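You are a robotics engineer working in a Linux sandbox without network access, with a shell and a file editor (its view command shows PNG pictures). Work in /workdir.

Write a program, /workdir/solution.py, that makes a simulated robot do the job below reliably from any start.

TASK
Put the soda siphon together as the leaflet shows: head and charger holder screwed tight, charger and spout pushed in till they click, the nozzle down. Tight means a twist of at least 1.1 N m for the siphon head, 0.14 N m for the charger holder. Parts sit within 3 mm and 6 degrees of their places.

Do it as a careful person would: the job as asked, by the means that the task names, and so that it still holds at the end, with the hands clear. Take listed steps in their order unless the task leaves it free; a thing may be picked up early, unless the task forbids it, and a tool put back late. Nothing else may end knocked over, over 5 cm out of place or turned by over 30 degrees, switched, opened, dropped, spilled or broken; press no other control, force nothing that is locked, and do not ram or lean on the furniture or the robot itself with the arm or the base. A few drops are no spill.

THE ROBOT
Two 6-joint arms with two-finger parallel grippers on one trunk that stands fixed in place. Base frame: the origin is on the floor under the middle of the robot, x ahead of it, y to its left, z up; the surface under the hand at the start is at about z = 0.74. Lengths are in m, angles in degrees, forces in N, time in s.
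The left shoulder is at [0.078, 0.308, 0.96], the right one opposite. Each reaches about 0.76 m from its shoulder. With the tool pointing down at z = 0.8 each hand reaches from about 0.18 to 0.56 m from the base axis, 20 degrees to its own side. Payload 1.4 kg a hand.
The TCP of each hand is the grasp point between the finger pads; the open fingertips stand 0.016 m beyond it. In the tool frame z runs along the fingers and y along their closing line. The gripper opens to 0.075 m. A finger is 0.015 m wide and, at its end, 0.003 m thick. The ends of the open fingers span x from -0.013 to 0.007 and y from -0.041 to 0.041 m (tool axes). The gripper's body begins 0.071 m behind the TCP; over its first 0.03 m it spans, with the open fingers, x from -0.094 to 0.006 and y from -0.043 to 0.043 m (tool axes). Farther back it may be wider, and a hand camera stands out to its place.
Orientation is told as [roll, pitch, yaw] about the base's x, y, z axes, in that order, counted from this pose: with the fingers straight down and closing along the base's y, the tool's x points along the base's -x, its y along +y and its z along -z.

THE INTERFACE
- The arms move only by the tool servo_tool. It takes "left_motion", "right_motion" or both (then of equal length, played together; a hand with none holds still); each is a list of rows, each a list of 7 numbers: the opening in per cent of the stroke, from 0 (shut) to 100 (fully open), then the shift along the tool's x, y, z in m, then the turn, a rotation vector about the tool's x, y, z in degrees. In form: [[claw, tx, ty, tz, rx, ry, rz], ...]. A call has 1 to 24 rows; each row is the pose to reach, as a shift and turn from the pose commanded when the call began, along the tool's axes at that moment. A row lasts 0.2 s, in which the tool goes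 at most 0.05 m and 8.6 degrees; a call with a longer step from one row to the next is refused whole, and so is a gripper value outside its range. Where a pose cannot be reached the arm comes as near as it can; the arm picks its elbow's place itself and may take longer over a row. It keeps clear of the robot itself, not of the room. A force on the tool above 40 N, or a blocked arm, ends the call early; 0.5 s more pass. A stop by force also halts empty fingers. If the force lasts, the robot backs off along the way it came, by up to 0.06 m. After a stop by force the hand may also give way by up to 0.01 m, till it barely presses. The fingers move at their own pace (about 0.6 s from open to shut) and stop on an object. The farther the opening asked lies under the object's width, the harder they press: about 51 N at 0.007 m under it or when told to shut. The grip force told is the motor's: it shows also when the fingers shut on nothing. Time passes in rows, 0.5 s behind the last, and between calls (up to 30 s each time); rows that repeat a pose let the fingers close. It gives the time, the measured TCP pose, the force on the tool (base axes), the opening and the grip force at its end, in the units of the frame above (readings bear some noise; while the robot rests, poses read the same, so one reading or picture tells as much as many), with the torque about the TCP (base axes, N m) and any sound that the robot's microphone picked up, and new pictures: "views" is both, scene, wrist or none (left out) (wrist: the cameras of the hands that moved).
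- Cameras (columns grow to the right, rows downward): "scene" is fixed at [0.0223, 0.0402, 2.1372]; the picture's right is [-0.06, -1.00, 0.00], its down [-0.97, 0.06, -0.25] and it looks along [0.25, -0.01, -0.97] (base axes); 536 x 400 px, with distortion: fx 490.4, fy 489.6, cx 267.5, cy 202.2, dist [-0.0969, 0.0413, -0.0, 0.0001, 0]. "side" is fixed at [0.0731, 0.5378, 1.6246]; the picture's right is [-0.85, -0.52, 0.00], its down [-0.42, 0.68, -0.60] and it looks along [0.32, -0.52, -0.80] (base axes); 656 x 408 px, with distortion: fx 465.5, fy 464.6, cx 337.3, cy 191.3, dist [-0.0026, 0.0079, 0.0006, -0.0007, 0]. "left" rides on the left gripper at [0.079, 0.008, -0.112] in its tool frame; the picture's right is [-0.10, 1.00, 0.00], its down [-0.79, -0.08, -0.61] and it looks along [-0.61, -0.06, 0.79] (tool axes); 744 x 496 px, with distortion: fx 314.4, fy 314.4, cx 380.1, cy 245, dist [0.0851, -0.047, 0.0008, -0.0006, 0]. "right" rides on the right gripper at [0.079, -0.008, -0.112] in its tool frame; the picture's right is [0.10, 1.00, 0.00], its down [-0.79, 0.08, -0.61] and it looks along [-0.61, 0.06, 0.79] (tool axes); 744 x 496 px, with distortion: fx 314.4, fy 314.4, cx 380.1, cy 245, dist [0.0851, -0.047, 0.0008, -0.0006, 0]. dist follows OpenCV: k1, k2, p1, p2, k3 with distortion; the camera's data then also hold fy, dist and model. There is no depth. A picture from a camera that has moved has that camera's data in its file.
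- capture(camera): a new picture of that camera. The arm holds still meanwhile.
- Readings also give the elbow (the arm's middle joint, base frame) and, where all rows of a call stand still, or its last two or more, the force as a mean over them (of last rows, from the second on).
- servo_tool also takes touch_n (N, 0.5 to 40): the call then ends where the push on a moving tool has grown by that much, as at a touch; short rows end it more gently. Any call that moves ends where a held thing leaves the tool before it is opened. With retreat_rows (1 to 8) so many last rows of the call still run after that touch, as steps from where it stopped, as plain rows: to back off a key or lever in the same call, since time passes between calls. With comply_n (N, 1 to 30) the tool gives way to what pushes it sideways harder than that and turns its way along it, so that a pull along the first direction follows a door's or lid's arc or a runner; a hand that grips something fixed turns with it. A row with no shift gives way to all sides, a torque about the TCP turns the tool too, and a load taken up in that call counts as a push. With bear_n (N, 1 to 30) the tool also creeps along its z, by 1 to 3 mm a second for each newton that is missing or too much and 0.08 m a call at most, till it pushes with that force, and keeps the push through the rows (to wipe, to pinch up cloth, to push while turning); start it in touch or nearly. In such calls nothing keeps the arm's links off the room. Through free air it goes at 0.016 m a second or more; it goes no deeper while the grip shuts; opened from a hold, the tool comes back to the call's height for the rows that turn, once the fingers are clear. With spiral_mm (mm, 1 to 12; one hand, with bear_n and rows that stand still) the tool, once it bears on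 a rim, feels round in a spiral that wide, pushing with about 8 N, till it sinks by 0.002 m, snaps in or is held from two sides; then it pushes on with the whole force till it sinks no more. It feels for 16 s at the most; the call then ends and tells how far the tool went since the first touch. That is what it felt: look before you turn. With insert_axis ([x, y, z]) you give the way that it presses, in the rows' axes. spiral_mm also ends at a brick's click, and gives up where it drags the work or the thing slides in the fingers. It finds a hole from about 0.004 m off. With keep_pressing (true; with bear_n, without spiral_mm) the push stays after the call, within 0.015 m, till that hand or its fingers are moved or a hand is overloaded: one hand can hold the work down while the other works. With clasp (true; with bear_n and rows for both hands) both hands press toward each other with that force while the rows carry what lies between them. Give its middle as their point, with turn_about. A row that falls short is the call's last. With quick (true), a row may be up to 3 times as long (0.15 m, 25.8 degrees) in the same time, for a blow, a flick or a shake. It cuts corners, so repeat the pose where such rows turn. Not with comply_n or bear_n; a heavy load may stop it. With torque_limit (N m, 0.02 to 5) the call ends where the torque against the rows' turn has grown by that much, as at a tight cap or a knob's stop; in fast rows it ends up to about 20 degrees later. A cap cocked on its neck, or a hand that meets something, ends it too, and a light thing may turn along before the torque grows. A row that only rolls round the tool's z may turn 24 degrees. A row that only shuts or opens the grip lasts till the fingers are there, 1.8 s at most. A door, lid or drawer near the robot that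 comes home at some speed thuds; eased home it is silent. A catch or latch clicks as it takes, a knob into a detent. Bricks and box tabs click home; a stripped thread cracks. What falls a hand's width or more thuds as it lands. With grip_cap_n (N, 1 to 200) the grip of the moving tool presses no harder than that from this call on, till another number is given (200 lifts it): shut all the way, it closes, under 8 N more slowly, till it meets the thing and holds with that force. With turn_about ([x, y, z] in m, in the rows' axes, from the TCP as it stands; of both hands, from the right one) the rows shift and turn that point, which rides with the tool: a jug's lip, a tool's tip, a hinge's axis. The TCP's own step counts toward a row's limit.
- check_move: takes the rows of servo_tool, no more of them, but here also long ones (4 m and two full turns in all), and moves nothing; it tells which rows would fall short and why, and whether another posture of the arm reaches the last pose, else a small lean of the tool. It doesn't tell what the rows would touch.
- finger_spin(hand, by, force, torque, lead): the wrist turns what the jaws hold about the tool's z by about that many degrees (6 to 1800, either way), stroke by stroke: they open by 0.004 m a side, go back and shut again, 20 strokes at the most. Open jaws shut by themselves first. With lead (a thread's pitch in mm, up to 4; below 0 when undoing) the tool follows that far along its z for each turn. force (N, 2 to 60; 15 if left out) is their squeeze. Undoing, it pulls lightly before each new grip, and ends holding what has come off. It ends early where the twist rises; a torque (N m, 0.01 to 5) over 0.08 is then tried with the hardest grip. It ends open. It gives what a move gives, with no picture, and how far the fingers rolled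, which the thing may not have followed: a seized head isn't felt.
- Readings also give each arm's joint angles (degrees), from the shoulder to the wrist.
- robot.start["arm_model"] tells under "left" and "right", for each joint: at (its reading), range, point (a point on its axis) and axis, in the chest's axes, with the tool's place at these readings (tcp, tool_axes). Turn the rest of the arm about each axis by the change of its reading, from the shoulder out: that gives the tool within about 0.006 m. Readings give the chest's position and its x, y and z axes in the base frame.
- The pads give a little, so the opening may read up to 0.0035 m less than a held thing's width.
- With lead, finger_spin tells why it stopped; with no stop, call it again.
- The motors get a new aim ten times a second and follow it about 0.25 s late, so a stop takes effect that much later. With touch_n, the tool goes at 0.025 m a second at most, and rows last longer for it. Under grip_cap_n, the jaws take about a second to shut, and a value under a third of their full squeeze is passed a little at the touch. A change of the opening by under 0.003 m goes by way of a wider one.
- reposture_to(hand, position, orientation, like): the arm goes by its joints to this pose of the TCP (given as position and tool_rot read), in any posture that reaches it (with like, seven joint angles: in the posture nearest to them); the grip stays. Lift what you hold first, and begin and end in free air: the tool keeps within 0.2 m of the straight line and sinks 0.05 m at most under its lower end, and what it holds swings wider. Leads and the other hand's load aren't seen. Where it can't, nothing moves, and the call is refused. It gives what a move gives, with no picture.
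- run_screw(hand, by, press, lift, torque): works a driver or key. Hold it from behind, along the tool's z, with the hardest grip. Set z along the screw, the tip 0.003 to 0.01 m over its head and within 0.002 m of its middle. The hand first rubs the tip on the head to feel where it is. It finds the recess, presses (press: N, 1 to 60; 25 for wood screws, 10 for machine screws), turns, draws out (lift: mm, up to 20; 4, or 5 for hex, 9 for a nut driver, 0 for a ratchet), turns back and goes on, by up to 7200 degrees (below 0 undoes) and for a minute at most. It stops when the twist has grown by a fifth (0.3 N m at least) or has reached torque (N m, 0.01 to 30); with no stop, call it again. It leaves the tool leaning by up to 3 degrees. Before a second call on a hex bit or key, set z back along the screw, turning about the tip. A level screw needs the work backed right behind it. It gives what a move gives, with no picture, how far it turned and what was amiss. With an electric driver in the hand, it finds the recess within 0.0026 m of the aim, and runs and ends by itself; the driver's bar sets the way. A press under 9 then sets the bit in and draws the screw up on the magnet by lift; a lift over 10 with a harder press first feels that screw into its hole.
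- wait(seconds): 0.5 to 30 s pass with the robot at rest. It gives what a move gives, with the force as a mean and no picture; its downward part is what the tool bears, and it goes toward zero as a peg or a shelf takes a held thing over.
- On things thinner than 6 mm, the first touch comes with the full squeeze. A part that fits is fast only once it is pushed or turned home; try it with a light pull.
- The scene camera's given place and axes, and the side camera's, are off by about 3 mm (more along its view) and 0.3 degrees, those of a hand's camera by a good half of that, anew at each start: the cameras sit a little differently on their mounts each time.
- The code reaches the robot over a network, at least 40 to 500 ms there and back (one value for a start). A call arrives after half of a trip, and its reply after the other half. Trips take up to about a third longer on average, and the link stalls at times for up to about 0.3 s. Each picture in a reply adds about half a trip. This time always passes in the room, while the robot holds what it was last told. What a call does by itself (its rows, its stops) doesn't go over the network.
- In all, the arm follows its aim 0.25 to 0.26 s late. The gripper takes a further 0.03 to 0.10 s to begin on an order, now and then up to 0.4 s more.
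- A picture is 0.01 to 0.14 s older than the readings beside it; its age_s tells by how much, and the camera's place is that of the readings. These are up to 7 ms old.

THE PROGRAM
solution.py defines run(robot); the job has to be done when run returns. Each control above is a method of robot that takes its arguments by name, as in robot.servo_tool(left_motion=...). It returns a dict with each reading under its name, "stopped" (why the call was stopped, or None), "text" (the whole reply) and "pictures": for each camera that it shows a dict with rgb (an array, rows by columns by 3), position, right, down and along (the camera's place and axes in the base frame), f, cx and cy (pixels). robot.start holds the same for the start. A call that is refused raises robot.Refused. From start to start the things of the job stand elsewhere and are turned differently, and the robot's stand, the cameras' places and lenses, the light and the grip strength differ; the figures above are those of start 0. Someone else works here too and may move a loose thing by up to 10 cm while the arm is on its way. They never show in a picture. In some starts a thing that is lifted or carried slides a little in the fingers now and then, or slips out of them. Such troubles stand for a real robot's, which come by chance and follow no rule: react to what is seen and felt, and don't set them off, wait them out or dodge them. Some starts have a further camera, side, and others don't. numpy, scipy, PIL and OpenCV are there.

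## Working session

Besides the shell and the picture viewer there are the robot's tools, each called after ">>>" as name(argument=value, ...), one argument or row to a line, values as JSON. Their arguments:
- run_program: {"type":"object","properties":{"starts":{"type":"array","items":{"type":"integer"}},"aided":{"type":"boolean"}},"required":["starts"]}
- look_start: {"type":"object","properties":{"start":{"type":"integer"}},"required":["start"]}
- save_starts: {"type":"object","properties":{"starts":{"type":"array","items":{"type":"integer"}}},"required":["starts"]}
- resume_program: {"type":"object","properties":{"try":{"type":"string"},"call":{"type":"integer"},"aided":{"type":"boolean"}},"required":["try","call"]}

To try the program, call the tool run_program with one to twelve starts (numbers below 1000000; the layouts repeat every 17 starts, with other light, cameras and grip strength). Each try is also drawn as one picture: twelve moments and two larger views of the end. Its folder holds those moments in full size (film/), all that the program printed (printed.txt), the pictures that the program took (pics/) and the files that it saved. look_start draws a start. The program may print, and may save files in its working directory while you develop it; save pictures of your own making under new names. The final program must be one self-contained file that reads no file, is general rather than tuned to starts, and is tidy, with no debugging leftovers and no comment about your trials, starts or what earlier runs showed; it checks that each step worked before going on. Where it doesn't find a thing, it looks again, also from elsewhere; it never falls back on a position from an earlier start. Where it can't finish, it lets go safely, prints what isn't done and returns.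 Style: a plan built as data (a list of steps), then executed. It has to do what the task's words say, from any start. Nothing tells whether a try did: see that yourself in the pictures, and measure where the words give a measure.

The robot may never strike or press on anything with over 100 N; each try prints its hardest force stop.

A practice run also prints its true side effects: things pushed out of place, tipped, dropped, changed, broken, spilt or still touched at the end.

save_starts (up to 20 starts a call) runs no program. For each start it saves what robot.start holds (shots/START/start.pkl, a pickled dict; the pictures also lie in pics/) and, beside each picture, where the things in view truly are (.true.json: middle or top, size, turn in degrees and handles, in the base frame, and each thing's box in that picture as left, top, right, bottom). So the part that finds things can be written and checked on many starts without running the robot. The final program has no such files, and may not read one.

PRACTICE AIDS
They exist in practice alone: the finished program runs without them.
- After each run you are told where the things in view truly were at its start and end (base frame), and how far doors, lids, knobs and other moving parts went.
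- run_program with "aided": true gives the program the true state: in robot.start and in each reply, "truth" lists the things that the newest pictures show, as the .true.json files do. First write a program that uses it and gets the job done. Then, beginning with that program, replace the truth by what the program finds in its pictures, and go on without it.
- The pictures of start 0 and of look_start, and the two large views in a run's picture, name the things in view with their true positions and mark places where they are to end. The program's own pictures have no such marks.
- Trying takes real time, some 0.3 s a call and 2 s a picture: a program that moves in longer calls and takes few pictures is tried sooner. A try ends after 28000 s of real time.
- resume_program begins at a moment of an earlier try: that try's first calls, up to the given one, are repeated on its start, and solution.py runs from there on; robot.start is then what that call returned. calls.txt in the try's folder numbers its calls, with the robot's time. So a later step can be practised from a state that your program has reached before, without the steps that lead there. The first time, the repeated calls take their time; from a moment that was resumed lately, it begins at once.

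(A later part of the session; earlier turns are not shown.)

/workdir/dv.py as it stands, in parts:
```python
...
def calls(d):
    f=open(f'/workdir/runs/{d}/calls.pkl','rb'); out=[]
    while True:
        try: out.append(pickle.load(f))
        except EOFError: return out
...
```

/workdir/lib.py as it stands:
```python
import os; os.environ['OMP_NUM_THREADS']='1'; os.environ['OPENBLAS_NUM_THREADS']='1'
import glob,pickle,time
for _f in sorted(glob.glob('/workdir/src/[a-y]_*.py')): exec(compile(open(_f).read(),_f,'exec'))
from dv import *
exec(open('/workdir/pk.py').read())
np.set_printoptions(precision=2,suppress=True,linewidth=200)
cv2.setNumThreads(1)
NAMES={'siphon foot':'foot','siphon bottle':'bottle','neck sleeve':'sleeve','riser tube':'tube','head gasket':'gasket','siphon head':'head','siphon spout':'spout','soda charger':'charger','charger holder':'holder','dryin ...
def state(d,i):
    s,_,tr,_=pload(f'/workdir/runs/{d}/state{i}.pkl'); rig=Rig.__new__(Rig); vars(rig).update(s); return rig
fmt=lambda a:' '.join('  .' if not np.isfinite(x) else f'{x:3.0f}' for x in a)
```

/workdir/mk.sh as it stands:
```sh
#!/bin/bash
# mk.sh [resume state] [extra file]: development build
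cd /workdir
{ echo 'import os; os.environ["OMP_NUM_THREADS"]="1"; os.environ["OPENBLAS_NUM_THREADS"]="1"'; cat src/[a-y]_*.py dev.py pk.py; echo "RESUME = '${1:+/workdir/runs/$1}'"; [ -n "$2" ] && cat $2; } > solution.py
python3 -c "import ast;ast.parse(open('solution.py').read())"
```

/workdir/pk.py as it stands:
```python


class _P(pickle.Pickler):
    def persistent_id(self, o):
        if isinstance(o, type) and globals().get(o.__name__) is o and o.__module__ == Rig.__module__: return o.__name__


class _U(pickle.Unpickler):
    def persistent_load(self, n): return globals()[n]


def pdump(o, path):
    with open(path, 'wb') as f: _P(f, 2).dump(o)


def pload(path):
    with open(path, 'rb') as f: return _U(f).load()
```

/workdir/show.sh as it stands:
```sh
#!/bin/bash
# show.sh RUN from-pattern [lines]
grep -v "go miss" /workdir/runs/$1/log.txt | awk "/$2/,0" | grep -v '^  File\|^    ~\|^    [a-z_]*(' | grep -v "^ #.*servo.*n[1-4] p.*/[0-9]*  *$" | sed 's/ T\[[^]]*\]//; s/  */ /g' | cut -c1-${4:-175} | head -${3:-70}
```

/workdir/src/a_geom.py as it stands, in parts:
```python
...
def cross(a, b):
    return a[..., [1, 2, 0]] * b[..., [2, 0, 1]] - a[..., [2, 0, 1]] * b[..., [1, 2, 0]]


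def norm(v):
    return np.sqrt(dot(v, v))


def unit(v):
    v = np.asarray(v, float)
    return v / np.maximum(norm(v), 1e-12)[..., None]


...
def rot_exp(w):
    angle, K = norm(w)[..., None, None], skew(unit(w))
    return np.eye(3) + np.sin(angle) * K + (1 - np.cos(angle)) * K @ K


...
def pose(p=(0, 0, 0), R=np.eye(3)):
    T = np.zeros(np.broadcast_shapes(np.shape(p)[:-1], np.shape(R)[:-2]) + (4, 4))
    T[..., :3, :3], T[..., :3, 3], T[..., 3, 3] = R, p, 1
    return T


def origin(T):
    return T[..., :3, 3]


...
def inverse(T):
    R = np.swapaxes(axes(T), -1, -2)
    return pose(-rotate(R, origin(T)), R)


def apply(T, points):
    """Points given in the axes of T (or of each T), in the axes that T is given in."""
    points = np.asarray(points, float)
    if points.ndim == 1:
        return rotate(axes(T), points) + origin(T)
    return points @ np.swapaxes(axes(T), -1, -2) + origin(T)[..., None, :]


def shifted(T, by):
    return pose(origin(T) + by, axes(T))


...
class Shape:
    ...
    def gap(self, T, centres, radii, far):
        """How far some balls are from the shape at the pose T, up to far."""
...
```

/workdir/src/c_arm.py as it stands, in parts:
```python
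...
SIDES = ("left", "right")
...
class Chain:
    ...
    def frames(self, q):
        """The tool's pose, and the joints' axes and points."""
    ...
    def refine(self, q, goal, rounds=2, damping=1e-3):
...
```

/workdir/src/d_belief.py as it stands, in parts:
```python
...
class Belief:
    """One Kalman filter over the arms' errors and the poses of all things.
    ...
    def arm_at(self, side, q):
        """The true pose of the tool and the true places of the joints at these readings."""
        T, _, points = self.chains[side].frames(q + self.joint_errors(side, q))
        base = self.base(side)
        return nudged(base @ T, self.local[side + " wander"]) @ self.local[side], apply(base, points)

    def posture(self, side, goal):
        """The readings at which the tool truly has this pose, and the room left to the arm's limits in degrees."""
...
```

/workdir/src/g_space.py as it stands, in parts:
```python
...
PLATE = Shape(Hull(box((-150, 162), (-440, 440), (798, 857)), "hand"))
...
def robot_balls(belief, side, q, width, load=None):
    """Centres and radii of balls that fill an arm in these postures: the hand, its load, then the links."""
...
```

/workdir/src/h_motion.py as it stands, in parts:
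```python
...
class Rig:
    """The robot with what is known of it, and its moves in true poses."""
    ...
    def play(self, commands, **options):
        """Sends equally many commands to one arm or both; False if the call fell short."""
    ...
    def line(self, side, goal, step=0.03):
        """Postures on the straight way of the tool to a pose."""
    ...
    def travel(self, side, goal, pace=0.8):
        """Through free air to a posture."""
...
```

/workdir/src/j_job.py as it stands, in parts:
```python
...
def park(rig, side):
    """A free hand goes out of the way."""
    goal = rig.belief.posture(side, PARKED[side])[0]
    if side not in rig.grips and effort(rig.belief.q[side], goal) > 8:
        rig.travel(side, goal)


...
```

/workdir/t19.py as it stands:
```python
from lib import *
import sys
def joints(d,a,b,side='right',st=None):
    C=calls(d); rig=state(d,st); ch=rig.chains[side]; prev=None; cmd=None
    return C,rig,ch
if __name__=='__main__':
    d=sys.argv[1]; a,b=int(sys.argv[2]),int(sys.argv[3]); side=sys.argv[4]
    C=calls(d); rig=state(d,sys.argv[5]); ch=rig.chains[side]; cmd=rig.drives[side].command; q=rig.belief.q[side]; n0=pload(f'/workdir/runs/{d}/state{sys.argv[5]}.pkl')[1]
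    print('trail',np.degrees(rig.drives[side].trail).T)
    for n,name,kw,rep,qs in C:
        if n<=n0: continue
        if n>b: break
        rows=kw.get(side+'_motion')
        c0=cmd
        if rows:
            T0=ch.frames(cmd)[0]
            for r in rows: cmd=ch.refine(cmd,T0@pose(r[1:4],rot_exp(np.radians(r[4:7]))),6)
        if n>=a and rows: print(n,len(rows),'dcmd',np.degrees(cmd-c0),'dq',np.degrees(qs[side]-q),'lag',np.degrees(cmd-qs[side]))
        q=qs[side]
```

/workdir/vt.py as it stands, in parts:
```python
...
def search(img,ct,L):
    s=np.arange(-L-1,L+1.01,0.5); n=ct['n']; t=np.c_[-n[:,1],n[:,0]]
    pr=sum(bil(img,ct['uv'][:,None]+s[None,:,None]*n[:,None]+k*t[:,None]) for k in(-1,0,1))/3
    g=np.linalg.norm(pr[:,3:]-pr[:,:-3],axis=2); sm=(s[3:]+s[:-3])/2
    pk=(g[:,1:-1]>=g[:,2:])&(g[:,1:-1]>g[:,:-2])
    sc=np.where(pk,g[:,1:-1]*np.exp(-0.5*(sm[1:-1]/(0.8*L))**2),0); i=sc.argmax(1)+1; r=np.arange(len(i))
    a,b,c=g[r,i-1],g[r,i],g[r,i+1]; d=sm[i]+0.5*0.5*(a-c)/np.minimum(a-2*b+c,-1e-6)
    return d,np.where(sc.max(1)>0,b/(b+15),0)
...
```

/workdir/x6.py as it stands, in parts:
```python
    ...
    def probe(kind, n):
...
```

>>> run_program(
  starts=[0],
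  aided=true,
)

```text
start 0: the program ran to its end; ended at 395 s after 1117 calls; force stops 0; side effects: none; picture: runs/025_start0/film.png
truly, at the start (base frame, m): siphon foot middle [0.489, -0.088, 0.751], turned 30.0 degrees; siphon bottle middle [0.423, 0.121, 0.822], turned 33.0 degrees; neck sleeve middle [0.487, 0.026, 0.768], turned -180.0 degrees; riser tube middle [0.552, 0.033, 0.75], turned -172.0 degrees; head gasket middle [0.537, 0.142, 0.743], turned 130.0 degrees; siphon head middle [0.352, -0.027, 0.774], turned 160.0 degrees; siphon spout middle [0.319, -0.327, 0.778], turned -104.0 degrees; soda charger middle [0.485, -0.351, 0.772], turned 150.0 degrees; charger holder middle [0.517, -0.209, 0.777], turned -31.0 degrees; ice block middle [0.31, 0.47, 0.757], turned -96.0 degrees; drying block middle [0.329, -0.278, 0.76], turned -104.0 degrees; ice block middle [0.31, 0.53, 0.757], turned -82.0 degrees; ice dish middle [0.31, 0.5, 0.744], turned -90.0 degrees; gold strainer lid middle [0.415, 0.43, 0.764], turned -90.0 degrees; gold shaker tin middle [0.415, 0.535, 0.795], turned -90.0 degrees; gold shaker cap middle [0.51, 0.43, 0.751], turned -90.0 degrees
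truly, at the end (base frame, m): siphon foot middle [0.489, -0.088, 0.751], turned 30.0 degrees; siphon bottle middle [0.423, 0.121, 0.822], turned 33.0 degrees; neck sleeve middle [0.487, 0.026, 0.768], turned -180.0 degrees; riser tube middle [0.552, 0.033, 0.75], turned -172.0 degrees; head gasket middle [0.537, 0.142, 0.743], turned 130.0 degrees; siphon head middle [0.352, -0.027, 0.774], turned 160.0 degrees; siphon spout middle [0.319, -0.327, 0.778], turned -104.0 degrees; soda charger middle [0.485, -0.351, 0.772], turned 150.0 degrees; charger holder middle [0.517, -0.209, 0.777], turned -31.0 degrees; drying block middle [0.329, -0.278, 0.76], turned -104.0 degrees; ice block middle [0.31, 0.47, 0.757], turned -96.0 degrees; gold strainer lid middle [0.415, 0.43, 0.764], turned -90.0 degrees; ice dish middle [0.31, 0.5, 0.744], turned -90.0 degrees; ice block middle [0.31, 0.53, 0.757], turned -82.0 degrees; gold shaker tin middle [0.415, 0.535, 0.795], turned -90.0 degrees; garnish tin middle [0.295, -0.59, 0.752], turned -90.0 degrees
```

```bash
cd /workdir; cat runs/025_start0/log.txt | tail -4 | cut -c1-200; cat > t25.py <<'E'
from lib import *
import re,collections
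chains,out=pload('runs/025_start0/probe.pkl')
for o in out[:5]+out[760:763]+out[900:903]+out[1000:1003]: print(o[0],o[4][:420].replace('\n',' | '))
E
python3 t25.py
```

```text
271.42472982406616
 #6 284s servo l n24 p[ 290.6  338.5 1000.4] F[ 2.8 -0.1  2.5] T[-0.02, -0.05, -0.04] w75.0/0   
 #7 286s servo l n4 p[249.5 349.8 998.2] F[3.5 0.4 2.5] T[-0.04, -0.06, -0.04] w75.0/0   
393.32213616371155
arm every row is in reach
arm every row is in reach
arm right hand would fall short: row 9 (row 9: the arm would meet the other arm; short by 0.092 m and 0.0 degrees; no clear posture reaches the last pose from here; it does with the tool turned by [23.0, 18.0, 6.0] degrees about the base axes)
arm right hand would fall short: row 9 (row 9: the arm would meet the other arm; short by 0.091 m and 0.0 degrees; no clear posture reaches the last pose from here; it does with the tool turned by [-5.0, -12.0, 6.0] degrees about the base axes)
arm right hand would fall short: row 7, 8, 9 (row 7: the arm would meet the robot's body; short by 0.035 m and 6.0 degrees; no clear posture reaches the last pose from here)
mast right hand would fall short: row 9 (row 9: the arm would meet the robot's body; short by 0.146 m and 0.0 degrees; no clear posture reaches the last pose from here)
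mast right hand would fall short: row 9 (row 9: the arm would meet the robot's body; short by 0.114 m and 0.0 degrees; no clear posture reaches the last pose from here; it does with the tool turned by [-5.0, 25.0, 15.0] degrees about the base axes)
mast right hand would fall short: row 9 (row 9: the arm would meet the robot's body; short by 0.14 m and 0.0 degrees; no clear posture reaches the last pose from here)
plate right hand would fall short: row 9 (row 9: the arm would meet the robot's body; short by 0.148 m and 0.0 degrees; no clear posture reaches the last pose from here; it does with the tool turned by [25.0, -4.0, 16.0] degrees about the base axes)
plate right hand would fall short: row 9 (row 9: the arm would meet the robot's body; short by 0.164 m and 0.0 degrees; no clear posture reaches the last pose from here)
plate right hand would fall short: row 9 (row 9: the arm would meet the robot's body; short by 0.106 m and 0.0 degrees; no clear posture reaches the last pose from here)
own right hand would fall short: row 9 (row 9: the arm would meet the robot's body; short by 0.105 m and 0.0 degrees; no clear posture reaches the last pose from here)
own every row is in reach
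own right hand would fall short: row 9 (row 9: the arm would meet the robot's body; short by 0.11 m and 0.0 degrees; no clear posture reaches the last pose from here)
```

```bash
cd /workdir; cat > t25.py <<'E'
from lib import *
import re,collections
chains,out=pload('runs/025_start0/probe.pkl')
raw=Belief(chains)
for s in SIDES:
    raw.local[s + ' base'] = pose(chains[s].points[0]); raw.local[s + ' sag'] = np.zeros(6); raw.local[s] = np.eye(4)
D=[]; FREE=[]; cnt=collections.Counter()
for kind,ql,S,G,t in out:
    m=re.search(r"short: row 9 \(row 9: (.*?); short by ([\d.]+) m and ([\d.]+) deg",t)
    d=unit(origin(S)-origin(G))
    if 'every row' in t: cnt[kind,'free']+=1; FREE.append((kind,ql,S,G,0.,d))
    elif m and float(m[3])<1:
        cnt[kind,m[1]]+=1; T=shifted(G,d*float(m[2])); D.append((kind,m[1],ql,raw.posture('right',T)[0],T,d)); FREE.append((kind,ql,S,G,float(m[2]),d))
    else: cnt[kind,'other']+=1
def part(i): return 'fing' if i<48 else 'body' if i<69 else 'cam' if i==69 else 'wrist' if i<73 else 'fore' if i<79 else 'elbow' if i==79 else 'upper'
if __name__=='__main__':
  print(cnt)
  st=collections.defaultdict(list)
  for kind,why,ql,qr,T,d in D:
    cr,rr=robot_balls(raw,'right',qr,.075)
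    if 'other arm' in why:
        cl,rl=robot_balls(raw,'left',ql,.075); G=cdist(cl,cr)-rl[:,None]-rr; i,j=np.unravel_index(G.argmin(),G.shape); st[part(i),part(j)].append(G.min()*1000)
    elif 'body' in why:
        g={'plate':PLATE.gap(np.eye(4),cr[:76],rr[:76],.3),'mast':norm(cr[:,:2]-(-.05,0))-.035-rr,'own':(cdist(cr[:73],raw.arm_at('right',qr)[1][0:2].tolist()+cr[80:].tolist())-rr[:73,None]-.04).min(1)}
        k=min(g,key=lambda k:g[k].min()); st[k,part(g[k].argmin())].append(g[k].min()*1000)
  for k,v in sorted(st.items()): print(k,len(v),np.percentile(v,[0,10,50,90,100]).round())
E
python3 t25.py
```

```text
Counter({('arm', 'the arm would meet the other arm'): 519, ('arm', 'free'): 136, ('plate', "the arm would meet the robot's body"): 116, ('own', "the arm would meet the robot's body"): 107, ('mast', "the arm would meet the robot's body"): 101, ('arm', 'other'): 42, ('arm', 'the arm is stretched'): 27, ('mast', 'other'): 19, ('arm', "the arm can't take that pose from this posture"): 15, ('arm', 'joint 4 at its end (1 is at the shoulder)'): 8, ('own', 'free'): 6, ('plate', 'other'): 4, ('own', 'joint 4 at its end (1 is at the shoulder)'): 3, ('arm', "the arm would meet the robot's body"): 2, ('own', 'other'): 2, ('arm', 'joint 6 at its end (1 is at the shoulder)'): 1, ('own', 'joint 2 at its end (1 is at the shoulder)'): 1, ('own', 'joint 6 at its end (1 is at the shoulder)'): 1})
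('body', 'body') 6 [-33. -30. -22.  -6.  -1.]
('body', 'cam') 1 [-28. -28. -28. -28. -28.]
('body', 'fing') 34 [-29. -28. -20.  -4.  14.]
('body', 'wrist') 9 [ 0.  3. 10. 22. 22.]
('cam', 'body') 3 [-23. -20.  -6.   1.   3.]
('cam', 'fing') 5 [-12. -11.  -8.  23.  32.]
('cam', 'wrist') 1 [8. 8. 8. 8. 8.]
('elbow', 'cam') 1 [3. 3. 3. 3. 3.]
('elbow', 'fing') 24 [12. 13. 19. 57. 62.]
('fing', 'body') 73 [-32. -22. -13.   8.  13.]
('fing', 'cam') 6 [-23. -17.  -9.  -1.  -0.]
('fing', 'fing') 74 [-18. -16.  -6.  11.  16.]
('fing', 'fore') 31 [11. 11. 13. 18. 22.]
('fing', 'wrist') 115 [-7. -1.  8. 18. 27.]
('fore', 'cam') 1 [1. 1. 1. 1. 1.]
('fore', 'fing') 36 [-13.   1.  15.  32.  64.]
('fore', 'wrist') 2 [15. 16. 20. 23. 24.]
('mast', 'body') 6 [-11. -10.  -5.   2.   5.]
('mast', 'cam') 17 [-15. -13.  -7.  -1.   4.]
('mast', 'elbow') 1 [-9. -9. -9. -9. -9.]
('mast', 'fing') 46 [-3. -2.  1.  4.  8.]
('mast', 'fore') 11 [-3. -1.  7.  8.  8.]
('mast', 'wrist') 22 [-8. -6. -0.  7. 11.]
('own', 'body') 4 [-3. -3. -1.  2.  3.]
('own', 'cam') 45 [-14.  -9.  -2.   4.  11.]
('own', 'fing') 46 [ 6.  8. 12. 15. 17.]
('plate', 'body') 4 [-4. -3.  0.  2.  3.]
('plate', 'cam') 19 [-17. -11.  -7.  -3.   4.]
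('plate', 'fing') 104 [-6.  1.  4.  7. 16.]
('plate', 'wrist') 1 [-11. -11. -11. -11. -11.]
('upper', 'body') 1 [2. 2. 2. 2. 2.]
('upper', 'cam') 2 [1. 2. 5. 8. 9.]
('upper', 'fing') 44 [-8. -1.  6. 15. 32.]
('upper', 'wrist') 3 [10. 12. 21. 23. 23.]
('wrist', 'body') 3 [-2. -2.  0. 19. 23.]
('wrist', 'cam') 1 [24. 24. 24. 24. 24.]
('wrist', 'fing') 25 [-6. -3.  4. 16. 35.]
('wrist', 'fore') 4 [12. 12. 13. 17. 18.]
('wrist', 'wrist') 14 [ 2.  4. 10. 18. 24.]
```

```bash
cd /workdir; cat > t26.py <<'E'
from t25 import *
im=np.full((700,1500,3),255,np.uint8)
def px(u,v,o): return (int(o[0]+u*1500),int(o[1]-v*1500))
for kind,why,ql,qr,T,d in D:
    if 'other arm' not in why: continue
    cr,rr=robot_balls(raw,'right',qr,.075); cl,rl=robot_balls(raw,'left',ql,.075)
    G=cdist(cl,cr)-rl[:,None]-rr; i,j=np.unravel_index(G.argmin(),G.shape)
    if i<70 or j>=70: continue
    _,ax,P=chains['left'].frames(ql); p=cr[j]+unit(cl[i]-cr[j])*rr[j]
    a,b,o=(2,3,(200,200)) if i<80 else (1,2,(200,520))
    u=unit(P[b]-P[a]); w=ax[1]; v=cross(u,w); x=(p-P[a])@np.array([u,v,w]).T
    cv2.circle(im,px(x[0],x[1],o),3,(255,0,0) if abs(x[2])<.03 else (0,150,0),-1); cv2.circle(im,px(x[0],x[2],(o[0]+750,o[1])),3,(255,0,0),-1)
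for o in ((200,200),(200,520),(950,200),(950,520)):
    for u in np.arange(-.1,.36,.05):
        for v in np.arange(-.1,.11,.05): cv2.circle(im,px(u,v,o),1,(0,0,0),-1)
    cv2.line(im,px(0,0,o),px(.2522,0,o),(0,0,255))
cv2.imwrite('v/a.png',im[...,::-1])
_,ax,P=chains['left'].frames(np.radians([0,0,90,0,90,0])); print(P*1000,cross(unit(P[3]-P[2]),ax[1]))
E
python3 t26.py
```

```text
[[  59.9   300.    919.  ]
 [  79.95  300.    959.9 ]
 [  79.9   299.97 1223.88]
 [ 324.9   299.94 1283.82]
 [ 398.85  299.99 1323.33]
 [ 434.12  299.99 1283.9 ]] [-0.24  0.    0.97]
```

View /workdir/v/a.png

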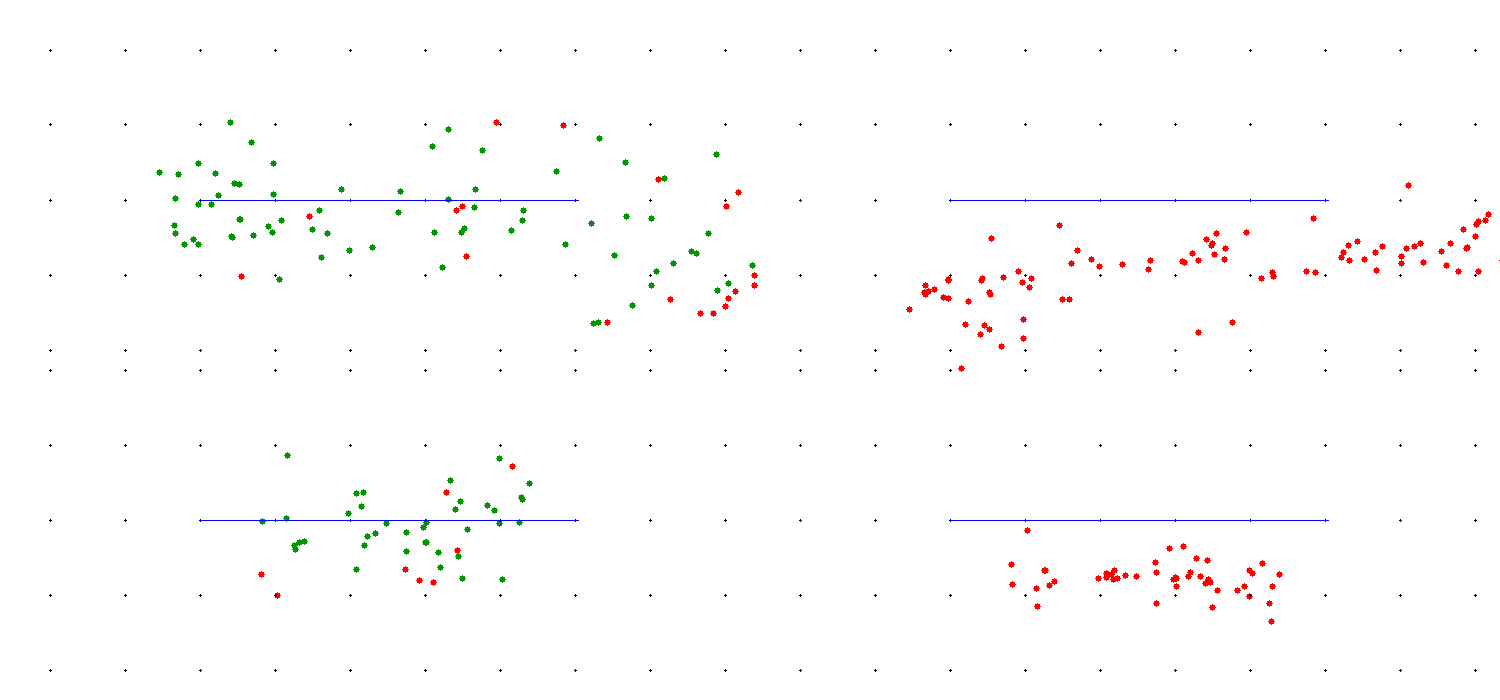

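```bash
cd /workdir; cat > t27.py <<'E'
from t25 import *
rows=[]
for kind,why,ql,qr,T,d in D:
    if 'other arm' not in why: continue
    cr,rr=robot_balls(raw,'right',qr,.075); cl,rl=robot_balls(raw,'left',ql,.075)
    G=cdist(cl,cr)-rl[:,None]-rr; i,j=np.unravel_index(G.argmin(),G.shape)
    if G.min()>.021:
        p=cl[i]+unit(cr[j]-cl[i])*rl[i]; Tl=raw.arm_at('left',ql)[0]
        _,ax,P=chains['left'].frames(ql); u=unit(P[3]-P[2]); w=ax[1]; v=cross(u,w); F=np.array([u,v,w])
        rows.append(f"{G.min()*1000:3.0f} L{i} {part(i):5s} R{j} {part(j):5s} left pt in R tool {(apply(inverse(T),p)*1000).round()}  right pt in L fore {(F@(cr[j]-P[2])*1000).round()} in L tool {(apply(inverse(Tl),cr[j])*1000).round()} ql {np.degrees(ql[0]):.0f}")
print('\n'.join(sorted(rows)[::-1]))
E
python3 t27.py
```

```text
 64 L75 fore  R24 fing  left pt in R tool [-44. -40.  67.]  right pt in L fore [165.  48. -90.] in L tool [-217.  -90. -176.] ql 10
 62 L79 elbow R4 fing  left pt in R tool [-62.  66.  35.]  right pt in L fore [   8.   -3. -115.] in L tool [ 283.  -31. -156.] ql 27
 60 L79 elbow R44 fing  left pt in R tool [-121.  -38.   -6.]  right pt in L fore [  37.   41. -107.] in L tool [-281. -194. -219.] ql 10
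 57 L79 elbow R44 fing  left pt in R tool [-127.  -33.  -16.]  right pt in L fore [  54.   26. -101.] in L tool [-259. -189. -213.] ql 10
 56 L79 elbow R44 fing  left pt in R tool [-119.  -45.   -9.]  right pt in L fore [ 22.  57. -98.] in L tool [ 267.  -87. -179.] ql 27
 54 L75 fore  R24 fing  left pt in R tool [-46. -51.  49.]  right pt in L fore [189.  34. -83.] in L tool [-191.  -80. -168.] ql 10
 44 L79 elbow R0 fing  left pt in R tool [-32.  37.  50.]  right pt in L fore [ 50.   4. -81.] in L tool [-235. -201. -228.] ql 10
 44 L78 fore  R20 fing  left pt in R tool [-134.   68.  -70.]  right pt in L fore [ 55. -60. -66.] in L tool [-178. -233. -226.] ql 10
 41 L79 elbow R44 fing  left pt in R tool [-129.  -65.  -47.]  right pt in L fore [ 29.  11. -96.] in L tool [-257. -216. -226.] ql 10
 38 L79 elbow R20 fing  left pt in R tool [-109.   82.  -39.]  right pt in L fore [ 26.  12. -93.] in L tool [-258. -217. -230.] ql 10
 35 L79 elbow R20 fing  left pt in R tool [-108.   73.  -33.]  right pt in L fore [ 11.  20. -93.] in L tool [ 274.  -49. -180.] ql 27
 35 L71 wrist R44 fing  left pt in R tool [-95. -25. -30.]  right pt in L fore [364.  14. -11.] in L tool [-148.  -39. -222.] ql 45
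 34 L77 fore  R12 fing  left pt in R tool [-4. 82. -6.]  right pt in L fore [ 74. -21. -73.] in L tool [ 207.  -11. -172.] ql 27
 32 L83 upper R20 fing  left pt in R tool [-96.  50. -25.]  right pt in L fore [-141. -156.  -65.] in L tool [-198. -438. -297.] ql 10
 32 L81 upper R20 fing  left pt in R tool [-99.  82. -42.]  right pt in L fore [ -3. -97. -67.] in L tool [-177. -299. -244.] ql 10
 32 L69 cam   R25 fing  left pt in R tool [ 28. -53.  33.]  right pt in L fore [147. -44. -93.] in L tool [ 143.    1. -127.] ql 27
 31 L77 fore  R1 fing  left pt in R tool [ 6. 64. 35.]  right pt in L fore [ 80.  -7. -68.] in L tool [-206. -183. -223.] ql 10
 30 L80 upper R0 fing  left pt in R tool [-18.  51.  40.]  right pt in L fore [-37. -36. -69.] in L tool [-242. -288. -270.] ql 10
 30 L79 elbow R2 fing  left pt in R tool [-30.  55.  26.]  right pt in L fore [-27.  19. -75.] in L tool [-281. -248. -272.] ql 10
 27 L46 fing  R71 wrist left pt in R tool [-151.   15. -140.]  right pt in L fore [ 319. -129.  -93.] in L tool [ -34. -107. -114.] ql 45
 27 L45 fing  R71 wrist left pt in R tool [-136.  -59. -142.]  right pt in L fore [ 337. -128.  -89.] in L tool [ -51. -109. -109.] ql 45
 27 L44 fing  R71 wrist left pt in R tool [-129.  -48. -126.]  right pt in L fore [ 377. -111.  -72.] in L tool [ -98. -107. -111.] ql 45
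 26 L71 wrist R40 fing  left pt in R tool [-72. -52. -23.]  right pt in L fore [374. -42. -45.] in L tool [-127.  -78. -173.] ql 45
 25 L44 fing  R71 wrist left pt in R tool [-153.   14. -154.]  right pt in L fore [ 367. -125.  -82.] in L tool [ -82. -114. -102.] ql 45
 24 L78 fore  R20 fing  left pt in R tool [-99.  80. -60.]  right pt in L fore [ 49. -25. -65.] in L tool [-206. -215. -237.] ql 10
 24 L73 fore  R71 wrist left pt in R tool [-143.   27. -133.]  right pt in L fore [ 273.   13. -101.] in L tool [ -37.  -89. -263.] ql 45
 24 L71 wrist R71 wrist left pt in R tool [ -52.   92. -195.]  right pt in L fore [ 378. -106.  -65.] in L tool [-103. -101. -115.] ql 45
 24 L71 wrist R69 cam   left pt in R tool [ 89. -39. -87.]  right pt in L fore [362.  15. -23.] in L tool [-143.  -50. -226.] ql 45
 23 L80 upper R71 wrist left pt in R tool [-119.  -62. -140.]  right pt in L fore [ 24. -71. -85.] in L tool [-192. -268. -222.] ql 10
 23 L71 wrist R63 body  left pt in R tool [-99.  -2. -54.]  right pt in L fore [345. -11. -63.] in L tool [-105.  -82. -213.] ql 45
 22 L77 fore  R3 fing  left pt in R tool [ 9. 63. 12.]  right pt in L fore [100. -35. -46.] in L tool [ 173.    5. -187.] ql 27
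 22 L75 fore  R20 fing  left pt in R tool [-96.  73. -84.]  right pt in L fore [160. -53. -42.] in L tool [  64.    5. -222.] ql 45
 22 L74 fore  R24 fing  left pt in R tool [ -3. -24.  33.]  right pt in L fore [198.  53. -23.] in L tool [-176.  -46. -220.] ql 10
 22 L59 body  R71 wrist left pt in R tool [ -45. -108. -163.]  right pt in L fore [ 327. -119.  -82.] in L tool [ -47.  -99. -120.] ql 45
 22 L56 body  R71 wrist left pt in R tool [ -53. -107. -155.]  right pt in L fore [ 309. -134.  -91.] in L tool [ -24. -101. -112.] ql 45
 22 L44 fing  R73 fore  left pt in R tool [ -86.   20. -217.]  right pt in L fore [ 417. -121.  -37.] in L tool [-142.  -91.  -85.] ql 45
 21 L80 upper R71 wrist left pt in R tool [-134.  -40. -143.]  right pt in L fore [ -9. -50. -98.] in L tool [-229. -283. -229.] ql 10
 21 L45 fing  R71 wrist left pt in R tool [-149.  -18. -154.]  right pt in L fore [ 349. -151.  -91.] in L tool [ -54. -117.  -85.] ql 45
```

```bash
cd /workdir
./show.sh 024_start9 "step 9" 400 170 | grep -v "LOOK\|in hand" | head -48; python3 t19.py 024_start9 395 440 right 9
```

```text
== step 9 fit ['spout'] after call 392 real 922s cpu 56
 #393 665s servo r n12 p[ 244.1 -342.4 997.8] F[ 3.4 -0.2 2.1] w56.3/0 
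 #394 670s servo l n22 p[388.1 -50.6 934.1] F[-6.5 1.6 1. ] w69.8/0 
 #396 673s servo l n10 p[362.8 -82.2 917.6] F[-0.7 0.9 2.2] w69.8/0 
 #398 675s servo l n6 p[354.4 -92.7 906.5] F[ 7.1 -0.5 -2.4] w69.8/0 
 #399 677s servo l n5 p[356.5 -93.6 911.8] F[-2.7 0.2 1.6] w69.8/0 
 trim True in 2 miss [ 0.4 -0.6 2. ] 0.4deg
 TAKE spout right cost 0.7 grip (-17, 0, 0) tilt 10 up -0.2
 #403 683s servo r n9 p[ 392.8 -307.9 851.1] F[-4.9 -0.8 -0.6] w36.2/0 
 #405 685s servo r n6 p[ 403.1 -308.2 810.1] F[ 0.7 -0.9 2.3] w36.2/0 
 trim True in 0 miss [-0.9 0.3 0.4] 0.3deg
 #409 690s servo r n6 p[ 400.1 -308. 841.6] F[-0.8 -0.5 -3.2] w15.6/58 
 #412 694s servo r n12 p[ 305.4 -152.7 957.7] F[4.1 1.9 1.2] w15.6/58 
 trim False in 4 miss [ 0.7 -1.5 1.1] 0.4deg
 trim False in 4 miss [1.4 2.3 1.5] 1.0deg
 trim False in 4 miss [2.5 2.5 0.7] 0.7deg
 trim False in 4 miss [-1.7 -2. -0.9] 0.5deg
 trim False in 4 miss [ 1.5 -0.6 1.7] 0.4deg
 trim False in 4 miss [0.2 1.7 1. ] 0.3deg
 trim False in 4 miss [-1.2 -1.5 -1.1] 0.6deg
!! TROUBLE after call 457: the spout does not line up with its place < fit insert line_up
 foot on None [354.8 -92.4 740.1] tilt 0.1 yaw -0 true [0.343, -0.104, 0.751] z[0.74, 0.762] tilt 0 yaw -164.0
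 bottle on foot [-0.4 -1. 5.3] tilt 0.6 yaw -28 true [0.343, -0.105, 0.827] z[0.745, 0.91] tilt 0 yaw 22.0
 sleeve on bottle [ 0.1 0.8 115.1] tilt 0.1 yaw 29 true [0.344, -0.106, 0.888] z[0.86, 0.916] tilt 0 yaw 102.0
 tube on sleeve [ -1.2 -1.1 -93.9] tilt 0.5 yaw -3 true [0.344, -0.106, 0.851] z[0.766, 0.937] tilt 0 yaw 142.0
 gasket on tube [ 0.6 0.9 155.1] tilt 0.7 yaw 43 true [0.344, -0.106, 0.924] z[0.921, 0.928] tilt 0 yaw -118.0
 head on bottle [ 0.5 0.1 153.6] tilt 0.6 yaw -39 true [0.367, -0.108, 0.932] z[0.898, 0.967] tilt 0 yaw -40.0
 spout on right [-17.2 0.5 14.9] tilt 170.7 yaw 51 true [0.298, -0.158, 0.933] z[0.915, 0.951] tilt 89 yaw -41.0
 #460 741s servo r n5 p[ 314.2 -148.3 956.6] F[-4.8 -2.7 -2.5] w15.6/59 
 trim False in 4 miss [-0.8 -0.5 -1.1] 0.3deg
 trim False in 4 miss [-1.1 0.1 -0. ] 0.2deg
 trim False in 4 miss [-1.4 -1.2 0.1] 0.4deg
 #479 761s servo r n7 p[ 317.7 -144.1 958.7] F[-5.6 -4.3 -3.1] w15.6/58 
 #482 763s servo r n6 p[ 310.8 -148.9 958.1] F[4.6 3. 1.8] w15.6/58 
!! TROUBLE after call 482: the spout does not go in < fit insert enter
 foot on None [355. -92.5 740.1] tilt 0.2 yaw -1 true [0.343, -0.105, 0.751] z[0.74, 0.762] tilt 0 yaw -164.0
 bottle on foot [-0.6 -1.4 5.2] tilt 0.7 yaw -29 true [0.343, -0.105, 0.827] z[0.745, 0.91] tilt 0 yaw 22.0
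 sleeve on bottle [ 0.1 0.8 115.1] tilt 0.1 yaw 29 true [0.344, -0.106, 0.888] z[0.86, 0.916] tilt 0 yaw 102.0
 tube on sleeve [ -1.2 -1.1 -93.9] tilt 0.5 yaw -3 true [0.344, -0.106, 0.851] z[0.766, 0.937] tilt 0 yaw 142.0
 gasket on tube [ 0.6 0.9 155.1] tilt 0.7 yaw 43 true [0.344, -0.106, 0.924] z[0.921, 0.928] tilt 0 yaw -118.0
 head on bottle [ 0.6 0.1 153.7] tilt 0.7 yaw -39 true [0.367, -0.108, 0.932] z[0.898, 0.967] tilt 0 yaw -40.0
 spout on right [-18.2 0.5 16. ] tilt 171.8 yaw 51 true [0.3, -0.157, 0.936] z[0.918, 0.955] tilt 88 yaw -40.0
 #485 767s servo r n5 p[ 313.4 -148. 959.4] F[-4.5 -3.8 -2.6] w15.6/58 
 trim False in 4 miss [-0.2 -0.8 -1.5] 0.4deg
 trim False in 4 miss [0.9 1.5 0.8] 0.4deg
 trim True in 2 miss [ 0.9 1.2 -0.2] 0.3deg
 trim False in 4 miss [-1.8 -1.1 -0.1] 0.5deg
 #508 790s servo r n7 p[ 317.7 -141.1 958.3] F[-5.1 -4.3 -2.8] w15.6/58 
trail [[-0.22 -0.06  0.32  0.37 -0.74 -1.06]
 [ 0.34  0.87  0.77  1.12  0.33  0.57]]
403 9 dcmd [ 13.02  36.38  -4.55 -36.03   3.    11.35] dq [ 12.06  35.79  -3.88 -34.52   3.02  10.68] lag [ 0.08  1.27 -1.4  -0.17  0.94 -0.6 ]
405 6 dcmd [ 0.22  6.29  3.04 -7.71  0.56  0.2 ] dq [ 0.08  6.25  1.44 -8.06  0.39  0.29] lag [ 0.21  1.31  0.21  0.18  1.11 -0.69]
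407 4 dcmd [ 0.1   1.83  0.33 -1.83  0.16  0.04] dq [ 0.24  1.81  0.3  -1.36  0.4   0.03] lag [ 0.06  1.33  0.25 -0.29  0.88 -0.67]
408 2 dcmd [0. 0. 0. 0. 0. 0.] dq [ 0.03  0.01  0.03 -0.3  -0.12  0.04] lag [ 0.03  1.33  0.21  0.01  1.   -0.71]
409 6 dcmd [-0.02 -6.85 -5.4  10.89 -0.   -0.02] dq [-0.04 -5.16 -3.69  9.44  0.18  0.05] lag [ 0.05 -0.36 -1.49  1.45  0.82 -0.78]
411 2 dcmd [-0.02 -3.48 -4.8   8.5  -0.   -0.02] dq [ 0.02 -3.36 -5.76  7.69  0.03  0.15] lag [ 0.01 -0.47 -0.54  2.27  0.78 -0.95]
412 12 dcmd [ 32.16 -16.09   4.21  13.46  -5.4  -18.72] dq [ 32.56 -15.74   2.33  14.81  -3.69 -17.48] lag [-0.38 -0.82  1.34  0.92 -0.92 -2.18]
414 4 dcmd [-1.1   5.16 -5.49  0.73 -2.23  1.56] dq [-0.76  3.63 -3.57  0.58 -2.41  0.19] lag [-0.72  0.71 -0.57  1.07 -0.74 -0.82]
415 3 dcmd [-0.12 -1.68  1.85  0.08  1.44  0.29] dq [-0.16 -0.36  0.76 -0.13  0.36  0.23] lag [-0.68 -0.61  0.52  1.28  0.34 -0.75]
416 3 dcmd [ 0.   -0.    0.    0.45  0.    0.  ] dq [-0.08 -0.01  0.02  0.31  0.01  0.  ] lag [-0.59 -0.6   0.5   1.42  0.32 -0.76]
417 3 dcmd [0.   0.   0.   0.54 0.12 0.  ] dq [ 0.   -0.02  0.    0.7   0.    0.18] lag [-0.6  -0.58  0.5   1.26  0.44 -0.94]
418 4 dcmd [ 0.45 -0.03 -1.5  -1.85 -1.31 -1.14] dq [ 0.16 -0.03 -0.53 -0.47 -0.15 -0.19] lag [-0.3  -0.58 -0.47 -0.12 -0.72 -1.89]
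421 3 dcmd [ 0.   -0.   -0.   -0.11 -0.41  0.  ] dq [ 0.03  0.05 -0.04 -0.35 -0.03  0.04] lag [-0.34 -0.63 -0.43  0.13 -1.1  -1.93]
422 3 dcmd [-0.    0.    0.    0.   -0.37 -0.  ] dq [-0.08 -0.05  0.03 -0.17 -0.53  0.02] lag [-0.26 -0.58 -0.46  0.3  -0.94 -1.95]
423 3 dcmd [ 0.    0.   -0.    0.   -0.16  0.  ] dq [-0.02 -0.03 -0.   -0.03 -0.06 -0.03] lag [-0.24 -0.55 -0.46  0.34 -1.04 -1.92]
424 3 dcmd [-0.    0.   -0.    0.   -0.15 -0.  ] dq [ 0.03 -0.   -0.03  0.03 -0.22  0.04] lag [-0.27 -0.55 -0.43  0.31 -0.98 -1.96]
427 3 dcmd [-0.42  1.41  1.34  1.32  1.95 -0.25] dq [-0.11  0.07 -0.09  0.51  0.54 -0.23] lag [-0.58  0.79  0.99  1.12  0.44 -1.97]
428 3 dcmd [ 0.    0.    0.   -1.18 -1.45  0.  ] dq [-0.04  0.05  0.01 -0.19 -0.4  -0.03] lag [-0.54  0.75  0.98  0.13 -0.62 -1.94]
429 3 dcmd [ 0.    0.    0.   -0.18 -0.09  0.  ] dq [ 0.06  0.02  0.01 -0.03  0.    0.05] lag [-0.6   0.73  0.98 -0.02 -0.71 -1.99]
430 3 dcmd [ 0.    0.   -0.   -0.19  0.    0.  ] dq [-0.05  0.07  0.03 -0.33  0.   -0.03] lag [-0.55  0.66  0.94  0.11 -0.71 -1.96]
433 3 dcmd [-0.16 -1.25  0.16  1.69  1.55 -0.13] dq [ 0.   -0.12  0.45  0.34  0.51 -0.11] lag [-0.71 -0.48  0.66  1.47  0.33 -1.97]
434 3 dcmd [ 0.   -0.    0.    0.1   0.21  0.  ] dq [-0.03  0.03 -0.06  0.21  0.32 -0.13] lag [-0.68 -0.51  0.71  1.36  0.22 -1.84]
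435 3 dcmd [ 0.   -0.   -0.    0.26  0.    0.  ] dq [ 0.06 -0.01  0.05  0.    0.11  0.05] lag [-0.74 -0.5   0.67  1.62  0.11 -1.89]
436 3 dcmd [0.   0.   0.   0.28 0.   0.  ] dq [-0.05 -0.03  0.05  0.35 -0.04 -0.05] lag [-0.69 -0.46  0.62  1.54  0.15 -1.84]
439 3 dcmd [-0.    0.   -0.    0.26  0.26 -0.  ] dq [-0.05 -0.03  0.26  0.24 -0.02  0.03] lag [-0.64 -0.43  0.35  1.57  0.43 -1.87]
440 3 dcmd [-0.    1.39 -1.59 -1.77 -1.45  1.  ] dq [ 0.04  0.13 -0.21 -0.32 -0.17  0.05] lag [-0.68  0.83 -1.03  0.12 -0.85 -0.93]
```

```bash
cd /workdir; cat > t28.py <<'E'
from lib import *
def series(d,side):
    C=calls(d); rig=state(d,0); ch=rig.chains[side]; cmd=rig.drives[side].command; q=rig.belief.q[side]; out=[]
    for n,name,kw,rep,qs in C:
        rows=kw.get(side+'_motion'); c0=cmd; last=np.zeros(6)
        if rows:
            T0=ch.frames(cmd)[0]
            for r in rows:
                c1=ch.refine(cmd,T0@pose(r[1:4],rot_exp(np.radians(r[4:7]))),5); last=np.where(np.abs(c1-cmd)>1e-4,np.sign(c1-cmd),last); cmd=c1
            rest=len(rows)>2 and np.allclose(rows[-1],rows[-3])
            out.append((n,np.degrees(cmd-c0),np.degrees(qs[side]-q),np.degrees(c0-q),np.degrees(cmd-qs[side]),rest,bool(rep['stopped'] or 'out of' in rep['text']),last,np.degrees(qs[side])))
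        q=qs[side]
    return out
if __name__=='__main__':
  im=np.full((4*240,6*250,3),255,np.uint8)
  for r,(d,side) in enumerate([('024_start9','right'),('024_start1','right'),('024_start10','right'),('024_start10','left')]):
    S=series(d,side)
    for k in range(1,len(S)):
        n,dc,dq,l0,l1,rest,stop,last,_=S[k]; p=S[k-1]
        if not(rest and p[5]) or stop or p[6]: continue
        for j in range(6):
            if abs(dc[j])<.05 or last[j]!=np.sign(dc[j]): continue
            s=np.sign(dc[j]); rev=p[7][j]==-s and abs(p[2][j])>.15; cont=p[7][j]==s and abs(p[2][j])>.15
            if not(rev or cont): continue
            x=dq[j]*s; y=(l1[j]-l0[j])*s; X_=np.arcsinh(x/.3)*38+30
            cv2.circle(im,(int(j*250+X_),int(r*240+190-y*65)),2,(255,0,0) if rev else (0,0,255),-1)
    for j in range(6):
        for y in (0,1,2): cv2.line(im,(j*250+5,r*240+190-y*65),(j*250+245,r*240+190-y*65),(190,190,190))
        for x in (0,.3,1,3,10): cv2.line(im,(int(j*250+np.arcsinh(x/.3)*38+30),r*240+20),(int(j*250+np.arcsinh(x/.3)*38+30),r*240+230),(190,190,190))
  cv2.imwrite('v/a.png',im[...,::-1])
E
python3 t28.py
```

```text
(no output)
```

View /workdir/v/a.png

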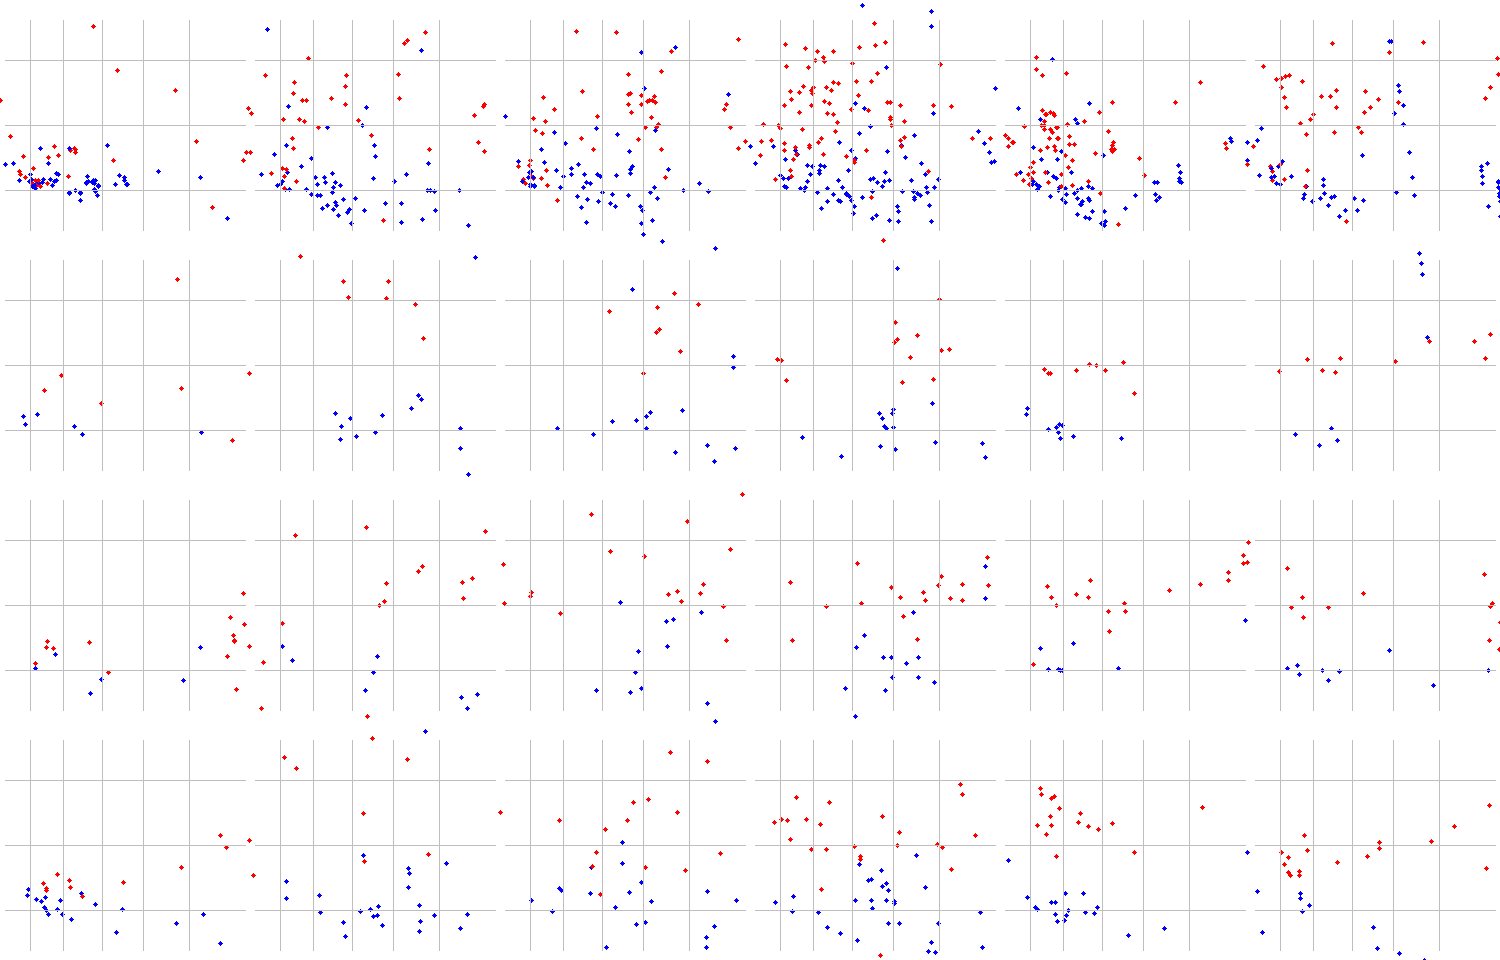

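```bash
cd /workdir; python3 - <<'E'
from lib import *
for n,name,kw,rep,qs in calls('024_start9'):
    if n in (414,560): print(n,np.degrees(qs['right']))
E
cat > x7.py <<'E'

def run(robot):
    rig = Rig(robot); b = rig.belief; rng = np.random.default_rng(1); out = []
    for side in sorted(SIDES, key=lambda s: -abs(b.pose(s)[1, 3])): park(rig, side)
    s = 'right'; d = rig.drives[s]
    def mv(tag, *legs):
        rows, c = [], d.command
        for goal, n in legs: rows += list(np.linspace(c, goal, n + 1)[1:]); c = goal
        c0, q0 = d.command, b.q[s]
        rig.play({s: np.array(rows + [c] * 2)}); out.append((tag, np.degrees(c0), np.degrees(q0), np.degrees(c), np.degrees(b.q[s])))
    for base in ([32, 8, 98, 62, 88, 10], [20, 30, 65, 55, 80, -20]):
        q0 = np.radians(base); rig.travel(s, q0)
        for n in (2, 6):
            for k in range(6): mv(f'band{n}', (q0 + np.radians(2) * (-1) ** k, n))
        for n in (1, 4):
            for k in range(16):
                h = (-1) ** (k // 2); lag = out[10 + (h < 0)][3] - out[10 + (h < 0)][4] if base[0] == 32 else out[N + 10 + (h < 0)][3] - out[N + 10 + (h < 0)][4]
                mv(f'small{n}', (b.q[s] + np.radians(lag + h * rng.uniform(.1, .6, 6)), n))
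        for n in (2, 5):
            for k in range(10):
                off = np.radians(rng.uniform(-.4, .4, 6)); mv(f'ilc{n}', (q0 + off - np.radians([2, 3.2, 3, 2.7, 2.5, 2.5]), 2), (q0 + off - np.radians([2, 3.2, 3, 2.7, 2.5, 2.5]), 1), (q0 + off, n))
        N = len(out)
    pdump(out, 'fr.pkl')
E
./mk.sh "" x7.py
```

```text
414 [ 30.16   8.48 100.99  66.19  85.49 -24.69]
```

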